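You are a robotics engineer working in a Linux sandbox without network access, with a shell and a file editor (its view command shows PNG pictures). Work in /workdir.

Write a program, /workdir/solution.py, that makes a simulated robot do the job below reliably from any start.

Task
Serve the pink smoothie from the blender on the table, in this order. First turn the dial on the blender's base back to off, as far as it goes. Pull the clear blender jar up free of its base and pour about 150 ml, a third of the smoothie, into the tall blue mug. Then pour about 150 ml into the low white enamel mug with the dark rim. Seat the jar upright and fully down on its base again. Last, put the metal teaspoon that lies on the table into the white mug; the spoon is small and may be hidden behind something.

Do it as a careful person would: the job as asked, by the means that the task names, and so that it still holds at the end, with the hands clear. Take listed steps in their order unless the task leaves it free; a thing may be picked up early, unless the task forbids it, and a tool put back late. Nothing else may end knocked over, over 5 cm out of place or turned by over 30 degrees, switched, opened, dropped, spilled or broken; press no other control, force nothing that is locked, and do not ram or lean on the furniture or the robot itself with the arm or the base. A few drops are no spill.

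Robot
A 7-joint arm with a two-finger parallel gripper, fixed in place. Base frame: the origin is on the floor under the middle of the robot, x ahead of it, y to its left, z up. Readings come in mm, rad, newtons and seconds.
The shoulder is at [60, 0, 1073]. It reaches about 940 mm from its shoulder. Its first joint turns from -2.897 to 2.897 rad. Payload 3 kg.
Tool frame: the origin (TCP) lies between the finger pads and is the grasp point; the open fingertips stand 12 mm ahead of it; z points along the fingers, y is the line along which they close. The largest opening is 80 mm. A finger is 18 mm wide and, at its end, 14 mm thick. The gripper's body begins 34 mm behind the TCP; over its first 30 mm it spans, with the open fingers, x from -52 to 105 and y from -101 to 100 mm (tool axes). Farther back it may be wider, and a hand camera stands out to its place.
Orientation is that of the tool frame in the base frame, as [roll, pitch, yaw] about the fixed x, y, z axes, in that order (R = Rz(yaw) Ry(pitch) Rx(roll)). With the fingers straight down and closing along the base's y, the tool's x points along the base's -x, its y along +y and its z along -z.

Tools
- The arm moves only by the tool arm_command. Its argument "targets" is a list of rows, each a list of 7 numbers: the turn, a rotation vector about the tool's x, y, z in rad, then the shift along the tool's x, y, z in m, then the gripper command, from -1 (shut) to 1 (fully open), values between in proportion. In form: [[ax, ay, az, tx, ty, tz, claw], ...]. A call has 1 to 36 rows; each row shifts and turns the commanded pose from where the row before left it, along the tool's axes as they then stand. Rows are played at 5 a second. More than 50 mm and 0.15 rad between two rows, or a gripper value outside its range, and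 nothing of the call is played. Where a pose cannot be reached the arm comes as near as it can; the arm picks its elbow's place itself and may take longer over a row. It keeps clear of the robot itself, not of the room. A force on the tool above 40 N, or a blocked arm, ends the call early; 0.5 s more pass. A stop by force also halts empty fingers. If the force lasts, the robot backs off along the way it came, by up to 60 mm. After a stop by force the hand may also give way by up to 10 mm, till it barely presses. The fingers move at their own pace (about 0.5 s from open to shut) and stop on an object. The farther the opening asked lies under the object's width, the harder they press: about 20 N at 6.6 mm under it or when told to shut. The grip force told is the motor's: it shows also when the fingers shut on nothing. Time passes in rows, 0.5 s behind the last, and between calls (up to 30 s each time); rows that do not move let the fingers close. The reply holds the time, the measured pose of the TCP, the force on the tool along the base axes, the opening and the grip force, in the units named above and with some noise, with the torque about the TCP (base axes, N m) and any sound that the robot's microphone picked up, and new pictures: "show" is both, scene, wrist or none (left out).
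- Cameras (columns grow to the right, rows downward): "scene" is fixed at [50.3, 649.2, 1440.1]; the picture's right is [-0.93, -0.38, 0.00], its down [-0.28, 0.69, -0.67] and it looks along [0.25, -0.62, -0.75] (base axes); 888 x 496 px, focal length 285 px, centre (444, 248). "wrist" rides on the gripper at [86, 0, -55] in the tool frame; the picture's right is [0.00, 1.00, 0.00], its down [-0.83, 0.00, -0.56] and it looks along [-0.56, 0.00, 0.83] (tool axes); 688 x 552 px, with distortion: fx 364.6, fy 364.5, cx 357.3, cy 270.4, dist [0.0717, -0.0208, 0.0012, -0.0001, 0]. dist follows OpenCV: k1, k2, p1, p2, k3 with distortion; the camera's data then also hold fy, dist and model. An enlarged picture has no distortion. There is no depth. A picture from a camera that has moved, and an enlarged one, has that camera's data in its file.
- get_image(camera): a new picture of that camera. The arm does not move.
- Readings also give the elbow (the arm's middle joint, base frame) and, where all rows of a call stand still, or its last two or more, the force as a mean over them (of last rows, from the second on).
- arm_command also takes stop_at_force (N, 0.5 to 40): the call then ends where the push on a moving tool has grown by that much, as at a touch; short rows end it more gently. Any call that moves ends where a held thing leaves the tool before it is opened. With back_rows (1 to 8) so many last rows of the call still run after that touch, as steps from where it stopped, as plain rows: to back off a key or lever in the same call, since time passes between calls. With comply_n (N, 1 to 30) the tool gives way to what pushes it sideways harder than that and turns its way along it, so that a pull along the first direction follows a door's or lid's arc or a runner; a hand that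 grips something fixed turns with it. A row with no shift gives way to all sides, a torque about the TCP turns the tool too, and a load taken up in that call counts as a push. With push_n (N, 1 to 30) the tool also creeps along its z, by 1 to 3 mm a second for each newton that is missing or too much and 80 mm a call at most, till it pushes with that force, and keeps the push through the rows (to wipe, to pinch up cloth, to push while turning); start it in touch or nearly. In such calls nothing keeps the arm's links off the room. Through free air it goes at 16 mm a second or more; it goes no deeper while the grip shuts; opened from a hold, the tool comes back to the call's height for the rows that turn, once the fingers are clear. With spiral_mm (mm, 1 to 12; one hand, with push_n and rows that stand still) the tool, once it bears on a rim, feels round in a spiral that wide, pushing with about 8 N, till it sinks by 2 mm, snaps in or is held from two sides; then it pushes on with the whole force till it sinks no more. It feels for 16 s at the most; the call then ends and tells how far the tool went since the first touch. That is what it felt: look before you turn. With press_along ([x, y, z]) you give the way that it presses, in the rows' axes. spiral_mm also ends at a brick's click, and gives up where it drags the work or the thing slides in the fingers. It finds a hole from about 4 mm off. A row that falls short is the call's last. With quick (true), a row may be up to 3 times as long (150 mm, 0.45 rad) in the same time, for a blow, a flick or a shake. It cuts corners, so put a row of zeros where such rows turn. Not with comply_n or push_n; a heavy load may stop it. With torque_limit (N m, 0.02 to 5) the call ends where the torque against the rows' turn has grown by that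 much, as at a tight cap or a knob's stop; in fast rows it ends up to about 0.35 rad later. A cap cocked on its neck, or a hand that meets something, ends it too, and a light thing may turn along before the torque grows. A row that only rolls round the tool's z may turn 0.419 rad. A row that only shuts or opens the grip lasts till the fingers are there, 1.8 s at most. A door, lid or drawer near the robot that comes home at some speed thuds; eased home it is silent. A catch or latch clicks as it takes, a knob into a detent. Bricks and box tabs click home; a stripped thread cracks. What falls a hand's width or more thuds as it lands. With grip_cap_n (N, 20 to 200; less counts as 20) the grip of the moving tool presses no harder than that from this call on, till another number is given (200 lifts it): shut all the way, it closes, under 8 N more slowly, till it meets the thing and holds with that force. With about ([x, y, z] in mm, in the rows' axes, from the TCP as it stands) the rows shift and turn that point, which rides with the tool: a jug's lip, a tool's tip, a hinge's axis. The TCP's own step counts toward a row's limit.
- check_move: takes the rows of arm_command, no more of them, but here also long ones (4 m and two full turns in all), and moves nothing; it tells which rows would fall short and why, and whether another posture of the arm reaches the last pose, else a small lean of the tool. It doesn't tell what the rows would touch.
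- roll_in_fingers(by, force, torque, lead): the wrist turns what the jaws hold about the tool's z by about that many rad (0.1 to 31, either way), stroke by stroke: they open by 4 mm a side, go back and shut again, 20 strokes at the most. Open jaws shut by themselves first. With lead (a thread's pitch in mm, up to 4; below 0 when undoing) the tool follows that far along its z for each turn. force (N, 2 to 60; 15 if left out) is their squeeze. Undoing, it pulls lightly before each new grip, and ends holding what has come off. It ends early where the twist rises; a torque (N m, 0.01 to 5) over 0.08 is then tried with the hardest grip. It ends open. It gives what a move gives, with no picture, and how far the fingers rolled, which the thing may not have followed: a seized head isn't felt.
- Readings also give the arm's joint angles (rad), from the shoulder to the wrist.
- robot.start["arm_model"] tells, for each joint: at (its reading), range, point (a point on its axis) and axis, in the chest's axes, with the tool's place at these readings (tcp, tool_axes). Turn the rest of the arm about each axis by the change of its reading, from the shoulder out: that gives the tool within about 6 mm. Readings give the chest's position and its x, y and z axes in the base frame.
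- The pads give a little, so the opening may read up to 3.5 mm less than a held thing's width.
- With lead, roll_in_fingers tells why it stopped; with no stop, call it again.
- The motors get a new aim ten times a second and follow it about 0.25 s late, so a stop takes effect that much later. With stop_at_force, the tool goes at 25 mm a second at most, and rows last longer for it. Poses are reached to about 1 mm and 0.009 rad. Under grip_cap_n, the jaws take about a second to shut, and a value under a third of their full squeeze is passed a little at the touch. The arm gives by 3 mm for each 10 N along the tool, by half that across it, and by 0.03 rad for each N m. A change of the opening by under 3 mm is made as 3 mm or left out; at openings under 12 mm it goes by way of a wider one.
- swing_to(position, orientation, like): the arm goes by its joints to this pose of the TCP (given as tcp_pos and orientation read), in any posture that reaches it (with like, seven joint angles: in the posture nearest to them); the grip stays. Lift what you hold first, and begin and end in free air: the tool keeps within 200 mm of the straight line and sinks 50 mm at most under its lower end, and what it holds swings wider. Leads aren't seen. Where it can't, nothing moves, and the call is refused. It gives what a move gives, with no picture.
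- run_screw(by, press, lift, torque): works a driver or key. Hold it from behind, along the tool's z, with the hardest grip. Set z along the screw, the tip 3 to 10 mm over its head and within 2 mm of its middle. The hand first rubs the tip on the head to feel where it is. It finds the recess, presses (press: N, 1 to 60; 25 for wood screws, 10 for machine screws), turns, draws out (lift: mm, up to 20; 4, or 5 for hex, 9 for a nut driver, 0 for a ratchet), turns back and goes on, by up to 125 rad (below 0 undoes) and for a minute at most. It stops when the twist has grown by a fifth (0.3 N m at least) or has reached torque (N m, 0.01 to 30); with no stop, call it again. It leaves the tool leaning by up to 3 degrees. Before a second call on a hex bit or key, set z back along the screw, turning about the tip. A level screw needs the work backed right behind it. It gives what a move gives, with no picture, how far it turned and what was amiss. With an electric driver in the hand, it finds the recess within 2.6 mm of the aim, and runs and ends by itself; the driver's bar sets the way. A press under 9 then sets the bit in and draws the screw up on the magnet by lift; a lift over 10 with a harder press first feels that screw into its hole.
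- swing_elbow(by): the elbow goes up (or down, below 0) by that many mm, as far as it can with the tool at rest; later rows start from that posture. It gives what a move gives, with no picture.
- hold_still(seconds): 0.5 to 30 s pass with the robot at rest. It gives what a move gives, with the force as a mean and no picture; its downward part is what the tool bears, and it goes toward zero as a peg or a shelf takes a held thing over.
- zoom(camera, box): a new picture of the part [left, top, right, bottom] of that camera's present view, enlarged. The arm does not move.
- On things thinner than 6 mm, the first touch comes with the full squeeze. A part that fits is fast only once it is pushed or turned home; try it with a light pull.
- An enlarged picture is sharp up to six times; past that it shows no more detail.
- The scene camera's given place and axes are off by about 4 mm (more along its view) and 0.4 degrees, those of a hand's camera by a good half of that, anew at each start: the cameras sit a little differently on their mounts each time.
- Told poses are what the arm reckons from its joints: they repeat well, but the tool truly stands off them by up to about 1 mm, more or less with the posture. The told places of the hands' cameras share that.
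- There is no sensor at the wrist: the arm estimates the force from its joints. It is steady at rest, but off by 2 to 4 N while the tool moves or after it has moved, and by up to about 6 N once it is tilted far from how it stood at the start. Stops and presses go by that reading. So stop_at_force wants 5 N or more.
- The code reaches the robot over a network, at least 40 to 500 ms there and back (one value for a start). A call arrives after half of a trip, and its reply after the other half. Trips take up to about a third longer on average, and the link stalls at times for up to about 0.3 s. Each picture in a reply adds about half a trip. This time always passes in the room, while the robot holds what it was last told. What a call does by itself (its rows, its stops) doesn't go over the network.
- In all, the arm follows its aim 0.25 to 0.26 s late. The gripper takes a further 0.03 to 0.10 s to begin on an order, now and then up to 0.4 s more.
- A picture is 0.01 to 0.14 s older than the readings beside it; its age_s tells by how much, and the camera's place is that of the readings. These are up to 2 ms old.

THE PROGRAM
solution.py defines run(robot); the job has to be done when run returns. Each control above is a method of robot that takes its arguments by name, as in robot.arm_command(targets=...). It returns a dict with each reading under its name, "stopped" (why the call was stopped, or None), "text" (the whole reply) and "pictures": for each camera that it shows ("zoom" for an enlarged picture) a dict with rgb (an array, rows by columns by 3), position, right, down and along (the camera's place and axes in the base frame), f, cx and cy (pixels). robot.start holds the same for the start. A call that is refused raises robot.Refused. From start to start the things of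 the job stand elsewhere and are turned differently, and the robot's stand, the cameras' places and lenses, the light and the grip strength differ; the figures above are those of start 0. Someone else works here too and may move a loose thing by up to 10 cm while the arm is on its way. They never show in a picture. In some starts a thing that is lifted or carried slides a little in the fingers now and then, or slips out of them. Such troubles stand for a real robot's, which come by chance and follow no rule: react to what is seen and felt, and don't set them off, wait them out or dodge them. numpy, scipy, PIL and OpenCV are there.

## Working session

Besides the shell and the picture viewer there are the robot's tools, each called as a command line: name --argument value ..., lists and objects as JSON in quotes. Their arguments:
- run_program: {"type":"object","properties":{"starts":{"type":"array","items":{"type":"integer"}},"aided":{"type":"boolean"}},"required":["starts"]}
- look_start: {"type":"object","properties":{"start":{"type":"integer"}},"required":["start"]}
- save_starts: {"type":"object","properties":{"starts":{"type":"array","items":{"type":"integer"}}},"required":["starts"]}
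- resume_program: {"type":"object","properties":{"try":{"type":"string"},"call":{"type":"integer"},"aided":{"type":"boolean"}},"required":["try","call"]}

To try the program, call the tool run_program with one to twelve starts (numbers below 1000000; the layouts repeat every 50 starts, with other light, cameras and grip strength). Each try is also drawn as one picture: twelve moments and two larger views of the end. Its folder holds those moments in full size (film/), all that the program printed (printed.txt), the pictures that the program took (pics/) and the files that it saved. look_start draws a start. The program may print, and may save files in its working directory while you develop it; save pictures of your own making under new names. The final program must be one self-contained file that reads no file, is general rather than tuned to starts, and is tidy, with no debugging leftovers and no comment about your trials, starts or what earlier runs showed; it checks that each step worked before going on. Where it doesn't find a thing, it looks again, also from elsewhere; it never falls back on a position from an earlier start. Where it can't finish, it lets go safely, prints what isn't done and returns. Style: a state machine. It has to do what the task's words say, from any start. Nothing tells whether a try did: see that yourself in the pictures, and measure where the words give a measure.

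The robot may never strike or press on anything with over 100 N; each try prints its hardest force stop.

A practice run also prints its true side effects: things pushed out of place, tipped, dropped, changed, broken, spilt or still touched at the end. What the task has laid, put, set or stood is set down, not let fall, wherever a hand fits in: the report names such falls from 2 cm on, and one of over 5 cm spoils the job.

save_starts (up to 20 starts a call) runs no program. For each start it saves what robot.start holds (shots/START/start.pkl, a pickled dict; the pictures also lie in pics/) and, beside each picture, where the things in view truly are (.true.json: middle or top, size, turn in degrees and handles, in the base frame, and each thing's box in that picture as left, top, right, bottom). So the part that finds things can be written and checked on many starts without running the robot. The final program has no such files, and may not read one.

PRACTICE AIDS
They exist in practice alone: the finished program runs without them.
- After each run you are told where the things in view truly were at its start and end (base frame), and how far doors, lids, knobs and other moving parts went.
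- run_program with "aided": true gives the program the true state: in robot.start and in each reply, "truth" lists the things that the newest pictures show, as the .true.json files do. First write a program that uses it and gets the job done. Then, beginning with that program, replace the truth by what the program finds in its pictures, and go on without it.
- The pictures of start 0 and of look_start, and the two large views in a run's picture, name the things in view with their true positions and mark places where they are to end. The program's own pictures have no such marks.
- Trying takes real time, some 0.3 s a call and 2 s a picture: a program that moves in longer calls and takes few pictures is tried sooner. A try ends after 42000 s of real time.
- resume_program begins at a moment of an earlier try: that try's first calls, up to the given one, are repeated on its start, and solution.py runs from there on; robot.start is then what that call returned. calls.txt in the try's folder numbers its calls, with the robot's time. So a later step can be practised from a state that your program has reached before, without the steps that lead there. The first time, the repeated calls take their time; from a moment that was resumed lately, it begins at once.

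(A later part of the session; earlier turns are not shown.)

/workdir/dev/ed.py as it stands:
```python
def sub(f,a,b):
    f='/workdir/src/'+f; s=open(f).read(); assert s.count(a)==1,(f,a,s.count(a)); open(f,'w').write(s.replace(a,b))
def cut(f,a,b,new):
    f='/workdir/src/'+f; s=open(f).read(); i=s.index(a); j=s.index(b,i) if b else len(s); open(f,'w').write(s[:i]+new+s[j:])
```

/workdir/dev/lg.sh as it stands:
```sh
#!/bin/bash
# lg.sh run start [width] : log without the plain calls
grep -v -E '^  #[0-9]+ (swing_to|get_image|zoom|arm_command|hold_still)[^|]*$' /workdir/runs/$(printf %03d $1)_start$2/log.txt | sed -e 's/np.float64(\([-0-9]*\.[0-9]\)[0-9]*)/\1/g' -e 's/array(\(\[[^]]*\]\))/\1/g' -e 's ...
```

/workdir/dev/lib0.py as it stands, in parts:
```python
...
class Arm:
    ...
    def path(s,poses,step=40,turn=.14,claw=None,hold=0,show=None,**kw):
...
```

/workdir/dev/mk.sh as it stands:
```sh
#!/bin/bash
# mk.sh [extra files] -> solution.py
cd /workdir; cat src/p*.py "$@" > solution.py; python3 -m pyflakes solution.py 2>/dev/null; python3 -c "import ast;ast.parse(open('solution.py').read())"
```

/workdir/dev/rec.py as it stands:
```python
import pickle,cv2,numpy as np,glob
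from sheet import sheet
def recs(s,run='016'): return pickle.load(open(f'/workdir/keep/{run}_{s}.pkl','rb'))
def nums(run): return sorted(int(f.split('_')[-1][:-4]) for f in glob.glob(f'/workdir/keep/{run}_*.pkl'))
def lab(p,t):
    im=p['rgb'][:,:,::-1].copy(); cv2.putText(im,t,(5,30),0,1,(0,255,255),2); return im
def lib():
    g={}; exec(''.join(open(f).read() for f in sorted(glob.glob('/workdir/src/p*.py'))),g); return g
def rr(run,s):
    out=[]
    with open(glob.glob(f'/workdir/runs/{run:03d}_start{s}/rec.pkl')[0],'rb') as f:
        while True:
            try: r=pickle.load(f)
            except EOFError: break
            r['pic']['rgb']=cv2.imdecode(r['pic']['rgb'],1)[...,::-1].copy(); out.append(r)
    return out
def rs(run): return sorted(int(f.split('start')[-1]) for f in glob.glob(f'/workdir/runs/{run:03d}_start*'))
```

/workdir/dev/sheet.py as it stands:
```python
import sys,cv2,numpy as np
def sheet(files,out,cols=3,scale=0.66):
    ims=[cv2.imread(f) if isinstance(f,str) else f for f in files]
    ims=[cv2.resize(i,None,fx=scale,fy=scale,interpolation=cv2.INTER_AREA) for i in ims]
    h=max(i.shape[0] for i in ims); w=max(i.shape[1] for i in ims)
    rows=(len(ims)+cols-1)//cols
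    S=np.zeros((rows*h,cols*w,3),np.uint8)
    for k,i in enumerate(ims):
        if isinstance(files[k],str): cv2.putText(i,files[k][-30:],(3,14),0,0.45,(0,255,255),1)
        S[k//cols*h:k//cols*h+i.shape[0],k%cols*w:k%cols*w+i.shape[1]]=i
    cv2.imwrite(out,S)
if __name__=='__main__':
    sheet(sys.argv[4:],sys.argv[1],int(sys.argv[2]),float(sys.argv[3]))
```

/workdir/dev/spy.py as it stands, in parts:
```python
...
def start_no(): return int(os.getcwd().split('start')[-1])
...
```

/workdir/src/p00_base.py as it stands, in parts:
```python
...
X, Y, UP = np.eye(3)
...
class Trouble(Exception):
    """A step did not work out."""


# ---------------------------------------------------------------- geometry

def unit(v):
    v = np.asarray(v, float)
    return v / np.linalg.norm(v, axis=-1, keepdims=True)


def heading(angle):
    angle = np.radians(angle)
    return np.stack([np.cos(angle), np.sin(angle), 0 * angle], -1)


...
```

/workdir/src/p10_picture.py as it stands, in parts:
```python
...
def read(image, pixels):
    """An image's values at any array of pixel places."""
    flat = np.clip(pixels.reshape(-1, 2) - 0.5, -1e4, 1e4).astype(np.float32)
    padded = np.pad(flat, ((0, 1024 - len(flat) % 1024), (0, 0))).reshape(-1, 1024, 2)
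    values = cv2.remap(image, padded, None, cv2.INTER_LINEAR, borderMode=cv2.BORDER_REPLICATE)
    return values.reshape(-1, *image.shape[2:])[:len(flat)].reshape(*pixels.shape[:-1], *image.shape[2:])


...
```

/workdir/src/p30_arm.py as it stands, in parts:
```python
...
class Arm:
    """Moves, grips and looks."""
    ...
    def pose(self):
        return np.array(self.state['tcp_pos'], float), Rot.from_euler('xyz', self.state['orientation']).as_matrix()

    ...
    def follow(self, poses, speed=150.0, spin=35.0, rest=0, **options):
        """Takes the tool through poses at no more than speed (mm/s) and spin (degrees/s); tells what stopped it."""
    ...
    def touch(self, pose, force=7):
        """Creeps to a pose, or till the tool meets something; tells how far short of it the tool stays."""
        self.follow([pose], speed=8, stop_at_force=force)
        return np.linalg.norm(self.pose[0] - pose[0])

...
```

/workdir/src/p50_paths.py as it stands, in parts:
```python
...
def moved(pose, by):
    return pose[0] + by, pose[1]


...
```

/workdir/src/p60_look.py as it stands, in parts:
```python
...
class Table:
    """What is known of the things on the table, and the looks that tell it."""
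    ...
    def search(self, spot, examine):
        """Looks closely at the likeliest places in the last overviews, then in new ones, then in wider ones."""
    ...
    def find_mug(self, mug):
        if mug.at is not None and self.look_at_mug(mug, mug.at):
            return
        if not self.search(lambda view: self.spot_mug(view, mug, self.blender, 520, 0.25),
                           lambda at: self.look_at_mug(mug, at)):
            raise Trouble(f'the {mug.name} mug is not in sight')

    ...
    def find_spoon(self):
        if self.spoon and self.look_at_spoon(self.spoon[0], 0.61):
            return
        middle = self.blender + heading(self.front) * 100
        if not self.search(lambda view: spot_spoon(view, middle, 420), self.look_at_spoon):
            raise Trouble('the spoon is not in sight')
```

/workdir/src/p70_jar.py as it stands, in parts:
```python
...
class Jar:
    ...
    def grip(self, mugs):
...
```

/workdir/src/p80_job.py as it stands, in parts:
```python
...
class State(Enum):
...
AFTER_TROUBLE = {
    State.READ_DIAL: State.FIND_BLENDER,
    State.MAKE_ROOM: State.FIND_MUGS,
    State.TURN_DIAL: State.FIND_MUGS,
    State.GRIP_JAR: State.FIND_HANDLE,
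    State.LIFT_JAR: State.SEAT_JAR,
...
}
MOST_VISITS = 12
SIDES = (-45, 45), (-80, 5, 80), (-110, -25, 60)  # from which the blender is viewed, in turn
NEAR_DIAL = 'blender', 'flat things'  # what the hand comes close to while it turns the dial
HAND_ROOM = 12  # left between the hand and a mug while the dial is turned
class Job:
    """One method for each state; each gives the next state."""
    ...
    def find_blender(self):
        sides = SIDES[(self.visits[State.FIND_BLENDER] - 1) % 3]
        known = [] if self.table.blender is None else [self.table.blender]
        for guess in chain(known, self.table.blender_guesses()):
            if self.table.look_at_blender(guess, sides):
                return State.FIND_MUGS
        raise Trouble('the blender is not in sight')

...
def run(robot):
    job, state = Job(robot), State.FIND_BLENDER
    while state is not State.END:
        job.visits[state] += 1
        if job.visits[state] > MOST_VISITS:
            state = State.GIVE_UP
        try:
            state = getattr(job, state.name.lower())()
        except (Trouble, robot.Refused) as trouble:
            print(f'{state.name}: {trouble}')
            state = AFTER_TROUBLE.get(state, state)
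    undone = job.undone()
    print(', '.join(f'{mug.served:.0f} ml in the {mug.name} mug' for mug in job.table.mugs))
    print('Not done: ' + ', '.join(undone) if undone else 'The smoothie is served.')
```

```bash
cd /workdir; for s in 4005 5013 5016 5020 5009 5025 5028 5032 5034 5000 5022; do echo "$s: $(grep -E 'glimpse_spoon|^[A-Z_]+: |Not done|served' runs/036_start$s/log.txt | sed 's/   > glimpse_spoon/g/' | tr '\n' ';')"; done; dev/lg.sh 36 5023 | sed -n '/PICK_SPOON/,$p' | head -90
```

```text
4005: g 0.87;g 0.76;Not done: fill the blue mug, fill the white mug;
5013: g 0.83;Not done: fill the blue mug, fill the white mug;
5016: g 0.79;g 0.79;Not done: fill the blue mug, fill the white mug;
5020: g 0.67;g 0.81;Not done: fill the blue mug, fill the white mug;
5009: g 0.83;g 0.64;Not done: fill the blue mug, fill the white mug;
5025: g 0.84;g 0.75;Not done: fill the blue mug, fill the white mug;
5028: g 0.85;g 0.76;Not done: fill the blue mug, fill the white mug;
5032: g 0.88;g 0.80;Not done: fill the blue mug, fill the white mug;
5034: g 0.78;g 0.74;Not done: fill the blue mug, fill the white mug;
5000: MAKE_ROOM: the blue mug is no longer there;g 0.93;g 0.86;Not done: fill the blue mug, fill the white mug;
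5022: g 0.79;PICK_SPOON: the spoon does not lie flat between the fingers;g 0.65;Not done: fill the blue mug, fill the white mug;
== PICK_SPOON 104.9
   > look_at_spoon (True, [343. , 527.9], ([338.1, 533.5], 278.6), [-1.9, 0.5, 0. ])
   > pick (False, None, 30.3)
== DRAG_SPOON 132.1
   > go_over (46.5, [-90.2, -10.2, 0. ], ([275.7, 519.2], 243.6), 35.0)
   > glimpse_spoon 0.82
   > touch 6.2
== PICK_SPOON 164.1
   > look_at_spoon (True, [275.7, 519.2], ([276. , 519.3], 242.8), [-1. , 2.3, 0. ])
   > pick (False, None, 0.0)
== DRAG_SPOON 166.4
   > go_over (46.5, [-10., -50., 0.], ([266. , 469.3], 242.8), 34.9)
   > glimpse_spoon 0.75
   > touch 6.6
== PICK_SPOON 198.8
   > look_at_spoon (True, [266. , 469.3], ([264.7, 468.4], 243.8), [-1.3, 1.4, 0. ])
   > glimpse_spoon 0.83
   > touch 0.9
   > pick (True, (-35, 16, 1), 0.0)
== PLACE_SPOON 232.7
PLACE_SPOON: the spoon slipped out
== FIND_WHITE_MUG 232.7
  #108 arm_command t233.9 real585 cpu0.0 rows2 p[281.3 502.1 924.3] F[0.6 3.  0.5] w27.9 | heard: thud
== CHECK_SPOON 233.9
   > spot_mug [(0, 0.8)]
   > look_at_mug (True, 'white', [253.5, 646.1], [253.4, 646.1], 97.0, [-1. , 2.1, 0. ])
== PICK_SPOON 238.9
   > look_at_spoon (False, [264.7, 468.4], ([264.7, 468.4], 243.8), [67.7, -22.6, 0. ])
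   > look_at_spoon (False, [343. , 527.9], ([264.7, 468.4], 243.8), [67.7, -22.6, 0. ])
   > look_at_spoon (False, [373. , 445.4], ([264.7, 468.4], 243.8), [67.7, -22.6, 0. ])
   > look_at_spoon (False, [821.5, 286.4], ([264.7, 468.4], 243.8), [67.7, -22.6, 0. ])
   > look_at_spoon (False, [457. , 764.9], ([264.7, 468.4], 243.8), [67.7, -22.6, 0. ])
   > look_at_spoon (False, [568. , 662.9], ([264.7, 468.4], 243.8), [67.7, -22.6, 0. ])
   > look_at_spoon (False, [656.5, 388.4], ([264.7, 468.4], 243.8), [67.7, -22.6, 0. ])
   > look_at_spoon (False, [416.5, 515.9], ([264.7, 468.4], 243.8), [67.7, -22.6, 0. ])
   > look_at_spoon (False, [844. , 119.9], ([264.7, 468.4], 243.8), [67.7, -22.6, 0. ])
   > look_at_spoon (False, [644.5, 80.9], ([264.7, 468.4], 243.8), [67.7, -22.6, 0. ])
PICK_SPOON: the spoon is not in sight
== PICK_SPOON 390.2
   > look_at_spoon (False, [264.7, 468.4], ([264.7, 468.4], 243.8), [67.7, -22.6, 0. ])
   > look_at_spoon (False, [416.5, 515.9], ([264.7, 468.4], 243.8), [67.7, -22.6, 0. ])
   > look_at_spoon (False, [844. , 119.9], ([264.7, 468.4], 243.8), [67.7, -22.6, 0. ])
   > look_at_spoon (False, [644.5, 80.9], ([264.7, 468.4], 243.8), [67.7, -22.6, 0. ])
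   > look_at_spoon (False, [658. , 388.4], ([264.7, 468.4], 243.8), [67.7, -22.6, 0. ])
   > look_at_spoon (False, [461.5, 766.4], ([264.7, 468.4], 243.8), [67.7, -22.6, 0. ])
   > look_at_spoon (False, [538. , 661.4], ([264.7, 468.4], 243.8), [67.7, -22.6, 0. ])
   > look_at_spoon (False, [643. , 377.9], ([264.7, 468.4], 243.8), [67.7, -22.6, 0. ])
   > look_at_spoon (True, [685. , 59.9], ([766. , 62.6], 109.0), [569. , -428.4, 0. ])
   > pick (False, None, 27.9)
== DRAG_SPOON 542.4
   > go_over (46.5, None, None, None)
   > go_over (0, None, None, None)
   > go_over (-25, None, None, None)
   > go_over (-45, None, None, None)
   > go_over (-58, None, None, None)
== PICK_SPOON 542.4
   > look_at_spoon (False, [766. , 62.6], ([766. , 62.6], 109.0), [569. , -428.4, 0. ])
   > look_at_spoon (False, [643. , 377.9], ([766. , 62.6], 109.0), [569. , -428.4, 0. ])
   > look_at_spoon (False, [685. , 59.9], ([766. , 62.6], 109.0), [569. , -428.4, 0. ])
   > look_at_spoon (False, [605.5, 503.9], ([766. , 62.6], 109.0), [569. , -428.4, 0. ])
   > look_at_spoon (False, [656.5, 386.9], ([766. , 62.6], 109.0), [569. , -428.4, 0. ])
   > look_at_spoon (False, [580. , 413.9], ([766. , 62.6], 109.0), [569. , -428.4, 0. ])
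   > look_at_spoon (False, [382. , 595.4], ([766. , 62.6], 109.0), [569. , -428.4, 0. ])
   > look_at_spoon (False, [809.5, 67.4], ([766. , 62.6], 109.0), [569. , -428.4, 0. ])
   > look_at_spoon (False, [662.5, 389.9], ([766. , 62.6], 109.0), [569. , -428.4, 0. ])
   > look_at_spoon (False, [682. , 59.9], ([766. , 62.6], 109.0), [569. , -428.4, 0. ])
PICK_SPOON: the spoon is not in sight
== PICK_SPOON 712.9
   > look_at_spoon (False, [766. , 62.6], ([766. , 62.6], 109.0), [569. , -428.4, 0. ])
   > look_at_spoon (False, [809.5, 67.4], ([766. , 62.6], 109.0), [569. , -428.4, 0. ])
   > look_at_spoon (False, [662.5, 389.9], ([766. , 62.6], 109.0), [569. , -428.4, 0. ])
   > look_at_spoon (False, [682. , 59.9], ([766. , 62.6], 109.0), [569. , -428.4, 0. ])
   > look_at_spoon (False, [538. , 664.4], ([766. , 62.6], 109.0), [569. , -428.4, 0. ])
   > look_at_spoon (False, [658. , 388.4], ([766. , 62.6], 109.0), [569. , -428.4, 0. ])
   > look_at_spoon (False, [580. , 413.9], ([766. , 62.6], 109.0), [569. , -428.4, 0. ])
Traceback (most recent call last):
  File "solution.py", line 2296, in run
    try: _run(Spy(robot))
         ~~~~^^^^^^^^^^^^
  File "solution.py", line 2211, in run
    state = getattr(job, state.name.lower())()
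  File "solution.py", line 2288, in g
    return f(self)
  File "solution.py", line 2151, in pick_spoon
    self.table.find_spoon()
    ~~~~~~~~~~~~~~~~~~~~~^^
  File "solution.py", line 1478, in find_spoon
    if not self.search(lambda view: spot_spoon(view, middle, 420), self.look_at_spoon):
           ~~~~~~~~~~~^^^^^^^^^^^^^^^^^^^^^^^^^^^^^^^^^^^^^^^^^^^^^^^^^^^^^^^^^^^^^^^^
  File "solution.py", line 1340, in search
```

View /workdir/runs/036_start5023/film.png

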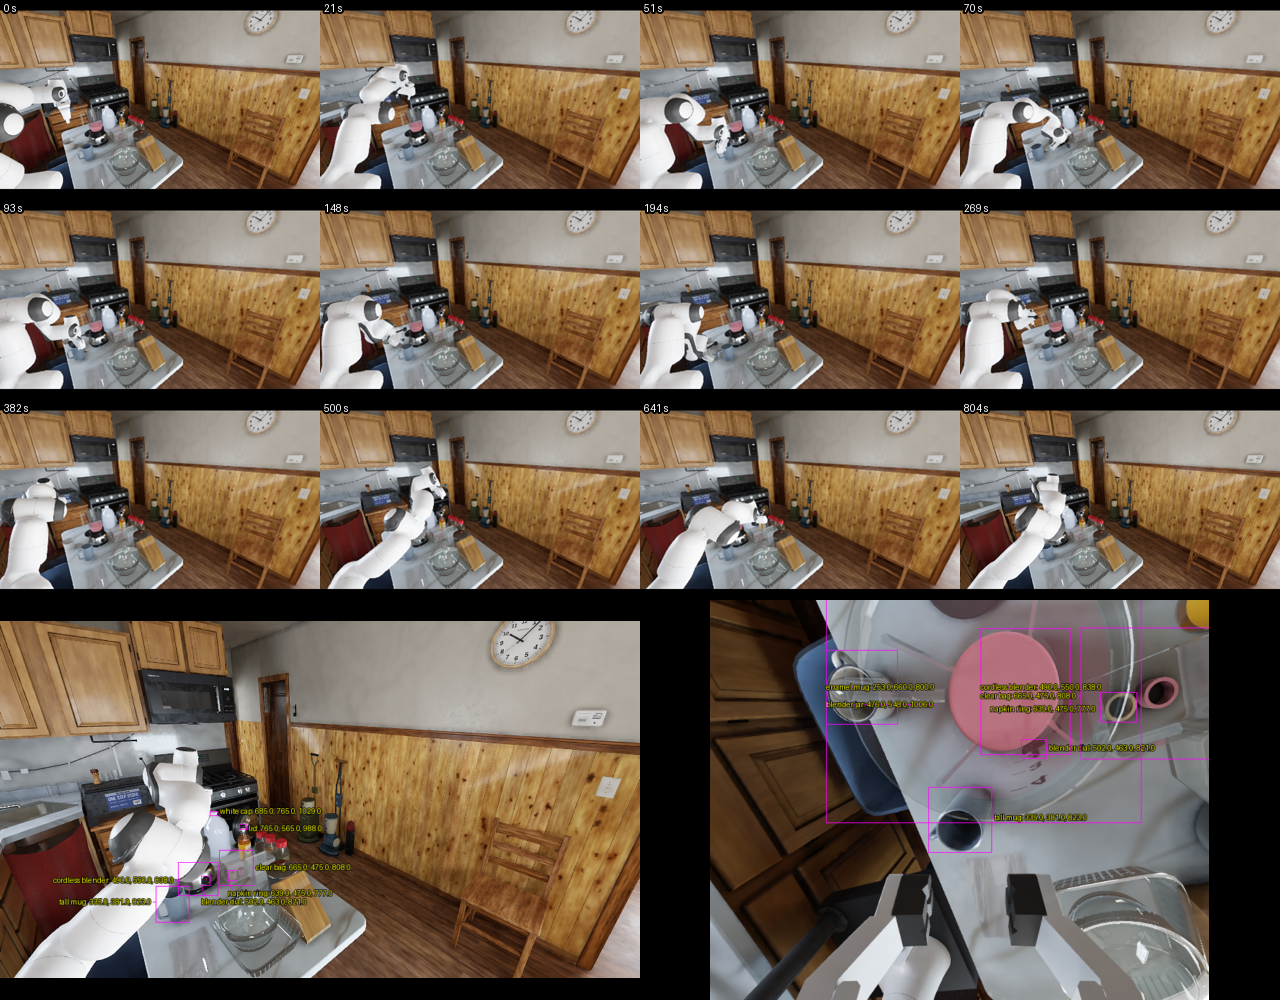

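```bash
cd /workdir; grep -n -A16 "glimpse_spoon 0.83" runs/036_start5023/log.txt | cut -c1-200; grep -h -A12 "glimpse_spoon 0.79" runs/036_start5022/log.txt | cut -c1-200; cat runs/036_start5023/printed.txt | head; sed -n 1,400p runs/036_start5023/calls.txt | sed -n 100,110p | cut -c1-250
python3 - <<'E'
import sys; sys.path.insert(0,'/workdir/dev')
from rec import *
for r in rr(36,5023):
    t=r['truth'].get('coffee spoon')
    if t and r['n']>75: print(r['n'],t['centre'],t['yaw'],t.get('tilt'),end=' | ')
E
```

```text
148:   > glimpse_spoon 0.83
149-  #101 arm_command t224.0 real566 cpu0.0 rows1 p[281.7 502.9 804.3] F[-0.2  1.1  2.1] w29.9
150-  #102 arm_command t225.6 real569 cpu0.0 rows1 p[281.2 503.1 778.1] F[1.1 0.4 1.2] w29.9
151-  #103 arm_command t226.8 real572 cpu0.0 rows3 p[281.3 503.1 774.8] F[0.7 0.8 2.3] w29.9
152-   > touch 0.9
153-  #104 arm_command t227.6 real573 cpu0.0 rows1 p[281.3 503.2 775. ] F[0.8 0.8 2.3] w29.9
154-  #105 arm_command t228.8 real575 cpu0.0 rows2 p[281.3 503.2 775. ] F[0.8 0.8 2.4] w7.1
155-  #106 arm_command t230.8 real579 cpu0.0 rows7 p[282.2 503.  804.5] F[-1.1  3.2  2.1] w7.1
156-  #107 arm_command t232.7 real583 cpu0.0 rows6 p[281.4 502.1 924.4] F[0.7 3.1 0.7] w0.0 STOP stopped in row 6: the held thing left the tool; the commanded pose is now the measured one
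157-   > pick (True, (-35, 16, 1), 0.0)
158-== PLACE_SPOON 232.7
159-PLACE_SPOON: the spoon slipped out
160-== FIND_WHITE_MUG 232.7
161-  #108 arm_command t233.9 real585 cpu0.0 rows2 p[281.3 502.1 924.3] F[0.6 3.  0.5] w27.9 | heard: thud
162-== CHECK_SPOON 233.9
163-  #109 swing_to t236.4 real590 cpu0.3 qerr 0.01
164-  #110 swing_to t238.9 real595 cpu0.0 qerr 0.03
   > glimpse_spoon 0.79
  #77 arm_command t188.8 real451 cpu0.0 rows1 p[306.  328.  804.3] F[1.  1.1 1. ] w30.0
  #78 arm_command t190.6 real454 cpu0.0 rows1 p[306.7 327.5 778.6] F[ 0.3 -0.2  0. ] w30.0
  #79 arm_command t192.0 real456 cpu0.0 rows3 p[306.  327.2 774.9] F[ 0.4 -0.2  3.3] w29.7
   > touch 1.1
  #80 arm_command t193.0 real458 cpu0.0 rows1 p[305.8 327.1 774.9] F[-0.1  0.4  0.9] w30.0
  #81 arm_command t194.3 real461 cpu0.0 rows2 p[305.8 327.1 774.8] F[-0.1  0.2  0.6] w7.3
  #82 arm_command t195.8 real464 cpu0.0 rows7 p[305.8 327.8 801. ] F[0.6 0.9 0.7] w0.0 STOP stopped in row 4: the held thing left the tool; the commanded pose is now the measured one
  #83 arm_command t197.1 real466 cpu0.0 rows3 p[305.7 327.3 778.8] F[ 2.2 -2.2  3.6] w0.0
  #84 arm_command t198.5 real468 cpu0.0 rows2 p[305.6 327.4 777.9] F[ 1.4 -0.6  1.9] w30.0
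  #85 arm_command t201.9 real472 cpu0.0 rows13 p[306.2 328.1 924.2] F[ 2.1  1.5 -0.3] w30.0
PICK_SPOON: the spoon does not lie flat between the fingers
== PICK_SPOON 201.9
100 222.4 s get_image
101 224.0 s arm_command
102 225.6 s arm_command
103 226.8 s arm_command
104 227.6 s arm_command
105 228.8 s arm_command
106 230.8 s arm_command
107 232.7 s arm_command
108 233.9 s arm_command
109 236.4 s swing_to
110 238.9 s swing_to
82 [277.0, 517.0, 767.0] -117.0 0 | 83 [277.0, 517.0, 767.0] -117.0 0 | 84 [277.0, 517.0, 767.0] -117.0 0 | 87 [277.0, 517.0, 767.0] -117.0 0 | 95 [266.0, 467.0, 767.0] -116.0 0 | 96 [266.0, 467.0, 767.0] -116.0 0 | 97 [266.0, 467.0, 767.0] -116.0 0 | 100 [266.0, 467.0, 767.0] -116.0 0 | 111 [197.0, 491.0, 11.0] -95.0 18 | 159 [197.0, 491.0, 11.0] -95.0 18 | 221 [197.0, 491.0, 11.0] -95.0 18 | 288 [197.0, 491.0, 11.0] -95.0 18 | 353 [197.0, 491.0, 11.0] -95.0 18 | 
```

```bash
cd /workdir; python3 - <<'E'
import glob,re
from collections import Counter
ok=Counter(); 
for f in sorted(glob.glob('runs/0[23]*_start*/log.txt')):
    L=open(f).read().split('\n'); st=''; n=0
    for i,l in enumerate(L):
        if l.startswith('=='): st=l.split()[1]
        m=re.search(r'> pick \(True, (\([^)]*\)), ([\d.]+)',l)
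        if m: ok[m.group(1)]+=1; n+=1
        if 'held thing left' in l and 'SPOON' in st:
            g=[re.search(r'pick \(True, (\([^)]*\))',x) for x in L[max(0,i-8):i+3]]; g=[x.group(1) for x in g if x]
            print(f[5:-8],st,'pick no',n,g,re.search(r'rows\d+ p\[[^]]*\]',l).group(0),re.search(r'row \d+',l).group(0),'| before:',[re.search(r' w([\d.]+)',x).group(1) for x in L[i-3:i] if ' w' in x and 'arm_command' in x])
print(sum(ok.values()),ok.most_common())
E
```

```text
020_start13 PICK_SPOON pick no 0 [] rows4 p[ 485.5 -247.   803.5] row 4 | before: ['40.8', '40.8', '1.5']Traceback (most recent call last):
  File "<stdin>", line 12, in <module>
AttributeError: 'NoneType' object has no attribute 'group'
```

```bash
cd /workdir; python3 - <<'E'
import glob,re
from collections import Counter
ok=Counter(); 
for f in sorted(glob.glob('runs/0[23]*_start*/log.txt')):
    L=open(f).read().split('\n'); st=''; n=0
    for i,l in enumerate(L):
        if l.startswith('=='): st=l.split()[1]
        m=re.search(r'> pick \(True, (\([^)]*\)), ([\d.]+)',l)
        if m: ok[m.group(1)]+=1; n+=1
        if 'held thing left' in l and 'SPOON' in st and 'arm_command' in l:
            g=[re.search(r'pick \(True, (\([^)]*\))',x) for x in L[max(0,i-8):i+3]]; g=[x.group(1) for x in g if x]
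            print(f[5:-8],st,'pick no',n,g,re.search(r'rows\d+ p\[[^]]*\]',l).group(0),re.search(r'row \d+',l).group(0),'| before:',[re.search(r' w([\d.]+)',x).group(1) for x in L[i-3:i] if ' w' in x and 'arm_command' in x])
print(sum(ok.values()),ok.most_common())
E
```

```text
020_start13 PICK_SPOON pick no 0 [] rows4 p[ 485.5 -247.   803.5] row 4 | before: ['40.8', '40.8', '1.5']
029_start3034 PICK_SPOON pick no 0 [] rows7 p[437.5 262.8 854.9] row 4 | before: ['30.0', '1.9', '1.9']
030_start3001 PICK_SPOON pick no 2 ['(-50, 8, 1)'] rows7 p[249.5 292.4 923.7] row 7 | before: ['7.9', '7.9']
030_start3001 PICK_SPOON pick no 4 [] rows7 p[245.5 289.7 805.3] row 5 | before: ['28.4', '7.3']
030_start3004 PICK_SPOON pick no 7 [] rows7 p[217.8 290.8 802.2] row 5 | before: ['28.3', '7.0']
031_start4016 PICK_SPOON pick no 0 [] rows7 p[ 410.2 -282.8  802.5] row 4 | before: ['30.0', '7.3']
036_start5022 PICK_SPOON pick no 0 [] rows7 p[305.8 327.8 801. ] row 4 | before: ['30.0', '7.3']
036_start5023 PICK_SPOON pick no 0 ['(-35, 16, 1)'] rows6 p[281.4 502.1 924.4] row 6 | before: ['29.9', '7.1', '7.1']
144 [('(-35, 16, 1)', 25), ('(-35, 8, 1)', 20), ('(-50, 16, 1)', 19), ('(-35, 16, -1)', 13), ('(-50, 8, 1)', 11), ('(-20, 16, -1)', 7), ('(-50, 16, -1)', 7), ('(-50, 0, -1)', 6), ('(-27, 16, 1)', 6), ('(-50, 8, -1)', 5), ('(-42, 16, 1)', 5), ('(-50, 42, 1)', 4), ('(-27, 16, -1)', 3), ('(-35, 30, 1)', 3), ('(-50, 30, 1)', 2), ('(-42, 8, 1)', 2), ('(-42, 0, 1)', 1), ('(-20, 30, 1)', 1), ('(-35, 42, 1)', 1), ('(-42, 42, 1)', 1), ('(-42, 16, -1)', 1), ('(-42, 8, -1)', 1)]
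```

```bash
cd /workdir; cat > dev/repinch.py <<'E'
SHIFT = 13
def run(robot):
    np.set_printoptions(suppress=True, precision=1)
    arm = Arm.__new__(Arm); arm.robot, arm.state, arm.opening = robot, robot.start, 30.
    at, f = arm.pose; d = unit(f[:, 2] * [1, 1, 0])
    print('at', at, 'd', d, 'lean', np.degrees(np.arccos(-f[2, 2])))
    arm.follow([(at + UP * 4, f), (at + UP * 4 + d * SHIFT, f)], speed=30)
    print(arm.touch((at + d * SHIFT - UP, f))); arm.follow([moved(arm.pose, UP * .7)])
    low = arm.pose; print(low[0], arm.grip(0))
    print(arm.follow([moved(low, UP * 30)], speed=40, rest=3), arm.width, arm.pose[0])
    if arm.width > 2: print(arm.follow([moved(low, UP * 150)], speed=100), arm.width, arm.pose[0])
    if arm.width > 2: print(arm.follow([moved(low, UP * 200)], speed=100, rest=10), arm.width, arm.pose[0])
E
dev/mk.sh dev/repinch.py
```

```text
(no output)
```

resume_program --try "036_start5023" --call 104 --aided true

```text
start 5023: the program ran to its end; ended at 236 s after 6 calls; force stops 0; side effects: none; picture: runs/037_start5023/film.png
truly, at the start (base frame, mm): blender dial middle [502.0, 463.0, 821.0], turned to 60.0 degrees (shut 0.0, open 60.0); blender jar middle [476.0, 548.0, 1006.0], turned 8.0 degrees; tall mug middle [335.0, 384.0, 823.0], turned -173.0 degrees; enamel mug middle [253.0, 660.0, 800.0], turned 95.0 degrees; blender seat top [490.0, 550.0, 895.0], turned 8.0 degrees; coffee spoon middle [340.0, 533.0, 767.0], turned -82.0 degrees; cordless blender middle [490.0, 550.0, 838.0], turned 8.0 degrees
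truly, at the end (base frame, mm): blender dial middle [502.0, 463.0, 821.0], turned to 0.0 degrees (shut 0.0, open 60.0); blender jar middle [476.0, 548.0, 1006.0], turned 8.0 degrees; tall mug middle [335.0, 381.0, 823.0], turned -172.0 degrees; enamel mug middle [253.0, 660.0, 800.0], turned 95.0 degrees; blender seat top [490.0, 550.0, 895.0], turned 8.0 degrees; coffee spoon middle [292.0, 545.0, 767.0], turned -139.0 degrees; cordless blender middle [490.0, 550.0, 838.0], turned 8.0 degrees; blender lid middle [485.0, 760.0, 777.0], turned 0.0 degrees; clear wrap middle [336.0, 150.0, 763.0], its own corners [[254.0, 50.0, 760.0], [387.0, 32.0, 761.0], [419.0, 249.0, 760.0], [284.0, 268.0, 762.0]], 97% lying open; napkin ring middle [639.0, 475.0, 777.0], turned 0.0 degrees; clear bag middle [665.0, 475.0, 808.0]; napkin ring middle [691.0, 475.0, 777.0], turned 0.0 degrees
truly, parts that move: blender dial turns from 0 (shut) to 60 (open) degrees: 60 at the start, -0 to 60 on the way, 0 at the end
at [281.4 503.2 775.2] d [-0.4 -0.9 -0. ] lean 15.928243361037342
0.5619318197271282
[276.  491.1 775.6] 6.5
None 6.5 [275.9 491.8 805.4]
stopped in row 7: the held thing left the tool; the commanded pose is now the measured one 0.0 [275.9 490.8 925.3]
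```

resume_program --try "036_start5022" --call 80 --aided true

```text
start 5022: the program ran to its end; ended at 200 s after 5 calls; force stops 0; side effects: none; picture: runs/038_start5022/film.png
truly, at the start (base frame, mm): blender dial middle [502.0, 363.0, 821.0], turned to 60.0 degrees (shut 0.0, open 60.0); blender jar middle [476.0, 448.0, 1006.0], turned 8.0 degrees; tall mug middle [556.0, 266.0, 823.0], turned 5.0 degrees; enamel mug middle [275.0, 524.0, 800.0], turned -64.0 degrees; coffee spoon middle [323.0, 361.0, 767.0], turned 64.0 degrees; cordless blender middle [490.0, 450.0, 838.0], turned 8.0 degrees
truly, at the end (base frame, mm): blender dial middle [502.0, 363.0, 821.0], turned to 0.0 degrees (shut 0.0, open 60.0); blender jar middle [476.0, 448.0, 1006.0], turned 8.0 degrees; tall mug middle [557.0, 266.0, 823.0], turned 3.0 degrees; enamel mug middle [275.0, 524.0, 800.0], turned -64.0 degrees; coffee spoon middle [321.0, 361.0, 767.0], turned 63.0 degrees; cordless blender middle [490.0, 450.0, 838.0], turned 8.0 degrees; clear wrap middle [335.0, 49.0, 762.0], its own corners [[252.0, -50.0, 760.0], [385.0, -69.0, 761.0], [419.0, 148.0, 761.0], [283.0, 168.0, 762.0]], 99% lying open; clear bag middle [665.0, 375.0, 808.0]; blender lid middle [485.0, 660.0, 777.0], turned 0.0 degrees; napkin ring middle [691.0, 375.0, 777.0], turned 0.0 degrees; glass casserole middle [535.0, -35.0, 828.0], turned 0.0 degrees; clear food tub middle [753.0, 272.0, 820.0], turned 0.0 degrees; casserole lid middle [535.0, -35.0, 919.0], turned 0.0 degrees
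truly, parts that move: blender dial turns from 0 (shut) to 60 (open) degrees: 60 at the start, -0 to 60 on the way, 0 at the end
at [305.7 326.9 774.8] d [ 0.4  0.9 -0. ] lean 16.214955481206466
1.4443023269904107
[311.5 339.3 775. ] 6.6
stopped in row 4: the held thing left the tool; the commanded pose is now the measured one 0.0 [311.6 339.5 802. ]
```

```bash
cd /workdir
dev/py.sh - <<'E'
from ed import *
sub('p00_base.py','''    """A step did not work out."""
''','''    """A step did not work out."""


class Missing(Trouble):
    """A whole search did not find a thing."""
''')
sub('p60_look.py',"raise Trouble(f'the {mug.name} mug is not in sight')","raise Missing(f'the {mug.name} mug is not in sight')")
sub('p60_look.py',"raise Trouble('the spoon is not in sight')","raise Missing('the spoon is not in sight')")
sub('p80_job.py',"raise Trouble('the blender is not in sight')","raise Missing('the blender is not in sight')")
sub('p80_job.py',"MOST_VISITS = 12\n","MOST_VISITS = 12\nMOST_MISSES = 4\n")
sub('p80_job.py','''    job, state = Job(robot), State.FIND_BLENDER
''','''    job, state, misses = Job(robot), State.FIND_BLENDER, 0
''')
sub('p80_job.py',"        if job.visits[state] > MOST_VISITS:","        if job.visits[state] > MOST_VISITS or misses > MOST_MISSES:")
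sub('p80_job.py','''            state = AFTER_TROUBLE.get(state, state)
''','''            misses += isinstance(trouble, Missing)
            state = AFTER_TROUBLE.get(state, state)
''')
E
cat > dev/shifted.py <<'E'
LIMIT = 20000
_fs = Table.find_spoon
def _find(self):
    first = self.spoon is None
    _fs(self)
    if first and start_no() in (6001, 6012):
        at, way = self.spoon; self.spoon = at + heading(way) * 50, way; print('FAKED SHIFT')
Table.find_spoon = _find
E
dev/mk.sh dev/spy.py dev/shifted.py; mkdir -p keep/src_039; cp src/* keep/src_039/
```

```text
(no output)
```

run_program --starts '[6001,6002,6004,6009,6011,6012,6013,6019,6022,6025,6029,6035]'

```text
start 6001: the program ran to its end; ended at 333 s after 167 calls; force stops 0; side effects: none; picture: runs/039_start6001/film.png
truly, at the start (base frame, mm): blender dial middle [502.0, 363.0, 821.0], turned to 60.0 degrees (shut 0.0, open 60.0); blender jar middle [476.0, 448.0, 1006.0], turned 8.0 degrees; tall mug middle [457.0, 264.0, 823.0], turned -63.0 degrees; enamel mug middle [309.0, 576.0, 800.0], turned 155.0 degrees; coffee spoon middle [300.0, 346.0, 767.0], turned -7.0 degrees
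truly, at the end (base frame, mm): blender dial middle [502.0, 363.0, 821.0], turned to 0.0 degrees (shut 0.0, open 60.0); blender jar middle [476.0, 449.0, 1006.0], turned 8.0 degrees; tall mug middle [462.0, 265.0, 823.0], turned -61.0 degrees; enamel mug middle [309.0, 576.0, 800.0], turned 155.0 degrees; coffee spoon middle [323.0, 551.0, 818.0], turned 89.0 degrees; cordless blender middle [490.0, 450.0, 838.0], turned 8.0 degrees; blender lid middle [485.0, 660.0, 777.0], turned 0.0 degrees; white cap middle [685.0, 665.0, 1029.0], turned 20.0 degrees
truly, parts that move: blender dial turns from 0 (shut) to 60 (open) degrees: 60 at the start, -0 to 60 on the way, 0 at the end

start 6002: the program ran to its end; ended at 477 s after 219 calls; force stops 0; side effects: none; picture: runs/039_start6002/film.png
truly, at the start (base frame, mm): blender dial middle [502.0, 363.0, 821.0], turned to 60.0 degrees (shut 0.0, open 60.0); blender jar middle [476.0, 448.0, 1006.0], turned 8.0 degrees; tall mug middle [327.0, 256.0, 823.0], turned 66.0 degrees; enamel mug middle [336.0, 726.0, 800.0], turned 105.0 degrees; coffee spoon middle [324.0, 448.0, 767.0], turned 48.0 degrees; cordless blender middle [490.0, 450.0, 838.0], turned 8.0 degrees
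truly, at the end (base frame, mm): blender dial middle [502.0, 363.0, 821.0], turned to 0.0 degrees (shut 0.0, open 60.0); blender jar middle [475.0, 450.0, 1006.0], turned 8.0 degrees; tall mug middle [329.0, 256.0, 823.0], turned 61.0 degrees; enamel mug middle [336.0, 726.0, 800.0], turned 105.0 degrees; coffee spoon middle [354.0, 711.0, 816.0], turned 154.0 degrees; blender lid middle [485.0, 660.0, 777.0], turned 0.0 degrees; cordless blender middle [490.0, 450.0, 838.0], turned 8.0 degrees; white cap middle [685.0, 665.0, 1029.0], turned 20.0 degrees; gallon jug middle [680.0, 677.0, 891.0], turned 20.0 degrees
truly, parts that move: blender dial turns from 0 (shut) to 60 (open) degrees: 60 at the start, -0 to 60 on the way, 0 at the end

start 6004: the program ran to its end; ended at 342 s after 163 calls; force stops 0; side effects: none; picture: runs/039_start6004/film.png
truly, at the start (base frame, mm): blender dial middle [502.0, 363.0, 821.0], turned to 60.0 degrees (shut 0.0, open 60.0); blender jar middle [476.0, 448.0, 1006.0], turned 8.0 degrees; tall mug middle [512.0, 265.0, 823.0], turned 177.0 degrees; enamel mug middle [281.0, 807.0, 800.0], turned 93.0 degrees; blender seat top [490.0, 450.0, 895.0], turned 8.0 degrees; coffee spoon middle [275.0, 281.0, 767.0], turned 6.0 degrees
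truly, at the end (base frame, mm): blender dial middle [502.0, 363.0, 821.0], turned to 0.0 degrees (shut 0.0, open 60.0); blender jar middle [475.0, 450.0, 1006.0], turned 9.0 degrees; tall mug middle [515.0, 267.0, 823.0], turned 177.0 degrees; enamel mug middle [281.0, 807.0, 800.0], turned 93.0 degrees; blender seat top [490.0, 450.0, 895.0], turned 8.0 degrees; coffee spoon middle [290.0, 804.0, 816.0], turned -119.0 degrees; blender lid middle [485.0, 660.0, 777.0], turned 0.0 degrees; cordless blender middle [490.0, 450.0, 838.0], turned 8.0 degrees
truly, parts that move: blender dial turns from 0 (shut) to 60 (open) degrees: 60 at the start, -0 to 60 on the way, 0 at the end

start 6009: the program ran to its end; ended at 336 s after 172 calls; force stops 0; side effects: none; picture: runs/039_start6009/film.png
truly, at the start (base frame, mm): blender dial middle [502.0, 363.0, 821.0], turned to 60.0 degrees (shut 0.0, open 60.0); blender jar middle [476.0, 448.0, 1006.0], turned 8.0 degrees; tall mug middle [405.0, 263.0, 823.0], turned -155.0 degrees; enamel mug middle [296.0, 584.0, 800.0], turned -71.0 degrees; coffee spoon middle [272.0, 471.0, 767.0], turned 174.0 degrees
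truly, at the end (base frame, mm): blender dial middle [502.0, 363.0, 821.0], turned to 0.0 degrees (shut 0.0, open 60.0); blender jar middle [475.0, 451.0, 1006.0], turned 7.0 degrees; tall mug middle [405.0, 260.0, 823.0], turned -154.0 degrees; enamel mug middle [296.0, 584.0, 800.0], turned -71.0 degrees; coffee spoon middle [312.0, 599.0, 819.0], turned -180.0 degrees; cordless blender middle [490.0, 450.0, 838.0], turned 8.0 degrees; blender lid middle [485.0, 660.0, 777.0], turned 0.0 degrees
truly, parts that move: blender dial turns from 0 (shut) to 60 (open) degrees: 60 at the start, -0 to 60 on the way, 0 at the end

start 6011: the program ran to its end; ended at 360 s after 178 calls; force stops 0; side effects: none; picture: runs/039_start6011/film.png
truly, at the start (base frame, mm): blender dial middle [413.0, -502.0, 821.0], turned to 60.0 degrees (shut 0.0, open 60.0); blender jar middle [498.0, -476.0, 1006.0], turned -82.0 degrees; tall mug middle [299.0, -341.0, 823.0], turned 170.0 degrees; enamel mug middle [679.0, -317.0, 800.0], turned -49.0 degrees; blender seat top [500.0, -490.0, 895.0], turned -82.0 degrees; coffee spoon middle [421.0, -261.0, 767.0], turned -178.0 degrees; cordless blender middle [500.0, -490.0, 838.0], turned -82.0 degrees
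truly, at the end (base frame, mm): blender dial middle [413.0, -502.0, 821.0], turned to 0.0 degrees (shut 0.0, open 60.0); blender jar middle [499.0, -475.0, 1006.0], turned -82.0 degrees; tall mug middle [341.0, -436.0, 823.0], turned 178.0 degrees; enamel mug middle [679.0, -317.0, 800.0], turned -49.0 degrees; blender seat top [500.0, -490.0, 895.0], turned -82.0 degrees; coffee spoon middle [679.0, -324.0, 819.0], turned 119.0 degrees; blender lid middle [710.0, -485.0, 777.0], turned -90.0 degrees; cordless blender middle [500.0, -490.0, 838.0], turned -82.0 degrees; white cap middle [715.0, -685.0, 1029.0], turned -70.0 degrees; gallon jug middle [727.0, -680.0, 891.0], turned -70.0 degrees
truly, parts that move: blender dial turns from 0 (shut) to 60 (open) degrees: 60 at the start, -0 to 60 on the way, 0 at the end

start 6012: the program ran to its end; ended at 306 s after 131 calls; force stops 0; side effects: none; picture: runs/039_start6012/film.png
truly, at the start (base frame, mm): blender dial middle [363.0, -502.0, 821.0], turned to 60.0 degrees (shut 0.0, open 60.0); blender jar middle [448.0, -476.0, 1006.0], turned -82.0 degrees; tall mug middle [268.0, -284.0, 823.0], turned -66.0 degrees; enamel mug middle [535.0, -269.0, 800.0], turned 38.0 degrees; coffee spoon middle [400.0, -290.0, 767.0], turned -90.0 degrees
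truly, at the end (base frame, mm): blender dial middle [363.0, -502.0, 821.0], turned to 0.0 degrees (shut 0.0, open 60.0); blender jar middle [451.0, -474.0, 1006.0], turned -81.0 degrees; tall mug middle [268.0, -284.0, 823.0], turned -66.0 degrees; enamel mug middle [535.0, -269.0, 800.0], turned 38.0 degrees; coffee spoon middle [528.0, -289.0, 815.0], turned 114.0 degrees; cordless blender middle [450.0, -490.0, 838.0], turned -82.0 degrees; blender lid middle [660.0, -485.0, 777.0], turned -90.0 degrees
truly, parts that move: blender dial turns from 0 (shut) to 60 (open) degrees: 60 at the start, -0 to 60 on the way, 0 at the end

start 6013: the program ran to its end; ended at 301 s after 162 calls; force stops 0; side effects: none; picture: runs/039_start6013/film.png
truly, at the start (base frame, mm): blender dial middle [413.0, -452.0, 821.0], turned to 60.0 degrees (shut 0.0, open 60.0); blender jar middle [498.0, -426.0, 1006.0], turned -82.0 degrees; tall mug middle [301.0, -433.0, 823.0], turned 87.0 degrees; enamel mug middle [783.0, -232.0, 800.0], turned 3.0 degrees; coffee spoon middle [468.0, -214.0, 767.0], turned 113.0 degrees; cordless blender middle [500.0, -440.0, 838.0], turned -82.0 degrees
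truly, at the end (base frame, mm): blender dial middle [413.0, -452.0, 821.0], turned to 0.0 degrees (shut 0.0, open 60.0); blender jar middle [500.0, -425.0, 1006.0], turned -82.0 degrees; tall mug middle [300.0, -437.0, 823.0], turned 88.0 degrees; enamel mug middle [783.0, -232.0, 800.0], turned 3.0 degrees; coffee spoon middle [779.0, -250.0, 819.0], turned 120.0 degrees; blender lid middle [710.0, -435.0, 777.0], turned -90.0 degrees; cordless blender middle [500.0, -440.0, 838.0], turned -82.0 degrees; white cap middle [715.0, -635.0, 1029.0], turned -70.0 degrees; gallon jug middle [727.0, -631.0, 891.0], turned -70.0 degrees
truly, parts that move: blender dial turns from 0 (shut) to 60 (open) degrees: 60 at the start, -0 to 60 on the way, 0 at the end

start 6019: the program ran to its end; ended at 356 s after 169 calls; force stops 0; side effects: none; picture: runs/039_start6019/film.png
truly, at the start (base frame, mm): blender dial middle [502.0, 363.0, 821.0], turned to 60.0 degrees (shut 0.0, open 60.0); blender jar middle [476.0, 448.0, 1006.0], turned 8.0 degrees; tall mug middle [449.0, 242.0, 823.0], turned -34.0 degrees; enamel mug middle [304.0, 609.0, 800.0], turned -139.0 degrees; blender seat top [490.0, 450.0, 895.0], turned 8.0 degrees; coffee spoon middle [282.0, 382.0, 767.0], turned -89.0 degrees; casserole lid middle [535.0, -35.0, 919.0], turned 0.0 degrees; glass casserole middle [535.0, -35.0, 828.0], turned 0.0 degrees; clear wrap middle [336.0, 50.0, 763.0], its own corners [[254.0, -50.0, 760.0], [387.0, -68.0, 761.0], [419.0, 149.0, 760.0], [284.0, 168.0, 762.0]], 97% lying open
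truly, at the end (base frame, mm): blender dial middle [502.0, 363.0, 821.0], turned to 0.0 degrees (shut 0.0, open 60.0); blender jar middle [473.0, 450.0, 1006.0], turned 7.0 degrees; tall mug middle [449.0, 245.0, 823.0], turned -37.0 degrees; enamel mug middle [304.0, 609.0, 800.0], turned -139.0 degrees; blender seat top [490.0, 450.0, 895.0], turned 8.0 degrees; coffee spoon middle [335.0, 618.0, 819.0], turned 179.0 degrees; blender lid middle [485.0, 660.0, 777.0], turned 0.0 degrees; cordless blender middle [490.0, 450.0, 838.0], turned 8.0 degrees; white cap middle [685.0, 665.0, 1029.0], turned 20.0 degrees; gallon jug middle [680.0, 677.0, 891.0], turned 20.0 degrees
truly, parts that move: blender dial turns from 0 (shut) to 60 (open) degrees: 60 at the start, -0 to 60 on the way, 0 at the end

start 6022: the program ran to its end; ended at 340 s after 159 calls; force stops 0; side effects: none; picture: runs/039_start6022/film.png
truly, at the start (base frame, mm): blender dial middle [502.0, 363.0, 821.0], turned to 60.0 degrees (shut 0.0, open 60.0); blender jar middle [476.0, 448.0, 1006.0], turned 8.0 degrees; tall mug middle [556.0, 266.0, 823.0], turned 5.0 degrees; enamel mug middle [275.0, 524.0, 800.0], turned -64.0 degrees; coffee spoon middle [323.0, 361.0, 767.0], turned 64.0 degrees; casserole lid middle [535.0, -35.0, 919.0], turned 0.0 degrees
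truly, at the end (base frame, mm): blender dial middle [502.0, 363.0, 821.0], turned to 0.0 degrees (shut 0.0, open 60.0); blender jar middle [477.0, 451.0, 1006.0], turned 9.0 degrees; tall mug middle [554.0, 266.0, 823.0], turned 6.0 degrees; enamel mug middle [275.0, 524.0, 800.0], turned -64.0 degrees; coffee spoon middle [294.0, 536.0, 823.0], turned 177.0 degrees; cordless blender middle [490.0, 450.0, 838.0], turned 8.0 degrees; blender lid middle [485.0, 660.0, 777.0], turned 0.0 degrees
truly, parts that move: blender dial turns from 0 (shut) to 60 (open) degrees: 60 at the start, -0 to 60 on the way, 0 at the end

start 6025: the program ran to its end; ended at 864 s after 411 calls; force stops 0; side effects: none; picture: runs/039_start6025/film.png
truly, at the start (base frame, mm): blender dial middle [502.0, 363.0, 821.0], turned to 60.0 degrees (shut 0.0, open 60.0); blender jar middle [476.0, 448.0, 1006.0], turned 8.0 degrees; tall mug middle [382.0, 242.0, 823.0], turned -6.0 degrees; enamel mug middle [289.0, 544.0, 800.0], turned -8.0 degrees; coffee spoon middle [271.0, 323.0, 767.0], turned -179.0 degrees; casserole lid middle [535.0, -35.0, 919.0], turned 0.0 degrees; glass casserole middle [535.0, -35.0, 828.0], turned 0.0 degrees; ribbed baking dish middle [540.0, -55.0, 799.0], turned 2.0 degrees; clear wrap middle [336.0, 50.0, 763.0], its own corners [[254.0, -50.0, 760.0], [387.0, -68.0, 761.0], [419.0, 149.0, 760.0], [284.0, 168.0, 762.0]], 97% lying open; small pot lid middle [785.0, 125.0, 893.0], turned 0.0 degrees; slotted wooden block middle [732.0, -80.0, 852.0], turned -1.0 degrees
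truly, at the end (base frame, mm): blender dial middle [502.0, 363.0, 821.0], turned to 0.0 degrees (shut 0.0, open 60.0); blender jar middle [477.0, 451.0, 1006.0], turned 5.0 degrees; tall mug middle [385.0, 243.0, 823.0], turned -4.0 degrees; enamel mug middle [289.0, 544.0, 800.0], turned -8.0 degrees; coffee spoon middle [263.0, 530.0, 819.0], turned 63.0 degrees; cordless blender middle [490.0, 450.0, 838.0], turned 8.0 degrees; blender lid middle [485.0, 660.0, 777.0], turned 0.0 degrees
truly, parts that move: blender dial turns from 0 (shut) to 60 (open) degrees: 60 at the start, -0 to 60 on the way, 0 at the end; flatbread press lid turns from 0 (shut) to 60 (open) degrees: 0 at the start, 0 to 0 on the way, 0 at the end

start 6029: the program ran to its end; ended at 312 s after 164 calls; force stops 0; side effects: none; picture: runs/039_start6029/film.png
truly, at the start (base frame, mm): blender dial middle [502.0, 363.0, 821.0], turned to 60.0 degrees (shut 0.0, open 60.0); blender jar middle [476.0, 448.0, 1006.0], turned 8.0 degrees; tall mug middle [476.0, 226.0, 823.0], turned -72.0 degrees; enamel mug middle [286.0, 658.0, 800.0], turned 50.0 degrees; coffee spoon middle [288.0, 361.0, 767.0], turned 46.0 degrees; cordless blender middle [490.0, 450.0, 838.0], turned 8.0 degrees
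truly, at the end (base frame, mm): blender dial middle [502.0, 363.0, 821.0], turned to 0.0 degrees (shut 0.0, open 60.0); blender jar middle [475.0, 450.0, 1006.0], turned 7.0 degrees; tall mug middle [479.0, 228.0, 823.0], turned -72.0 degrees; enamel mug middle [286.0, 658.0, 800.0], turned 50.0 degrees; coffee spoon middle [286.0, 663.0, 819.0], turned -122.0 degrees; cordless blender middle [490.0, 450.0, 838.0], turned 8.0 degrees; blender lid middle [485.0, 660.0, 777.0], turned 0.0 degrees
truly, parts that move: blender dial turns from 0 (shut) to 60 (open) degrees: 60 at the start, -0 to 60 on the way, 0 at the end

start 6035: the program ran to its end; ended at 324 s after 162 calls; force stops 0; side effects: none; picture: runs/039_start6035/film.png
truly, at the start (base frame, mm): blender dial middle [502.0, 363.0, 821.0], turned to 60.0 degrees (shut 0.0, open 60.0); blender jar middle [476.0, 448.0, 1006.0], turned 8.0 degrees; tall mug middle [464.0, 249.0, 823.0], turned -115.0 degrees; enamel mug middle [276.0, 614.0, 800.0], turned 49.0 degrees; coffee spoon middle [234.0, 246.0, 767.0], turned -88.0 degrees; cordless blender middle [490.0, 450.0, 838.0], turned 8.0 degrees
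truly, at the end (base frame, mm): blender jar middle [475.0, 451.0, 1006.0], turned 8.0 degrees; tall mug middle [461.0, 250.0, 823.0], turned -117.0 degrees; enamel mug middle [276.0, 614.0, 800.0], turned 49.0 degrees; coffee spoon middle [277.0, 620.0, 819.0], turned -120.0 degrees; blender lid middle [485.0, 660.0, 777.0], turned 0.0 degrees; cordless blender middle [490.0, 450.0, 838.0], turned 8.0 degrees
truly, parts that move: blender dial turns from 0 (shut) to 60 (open) degrees: 60 at the start, 0 to 60 on the way, 0 at the end
```

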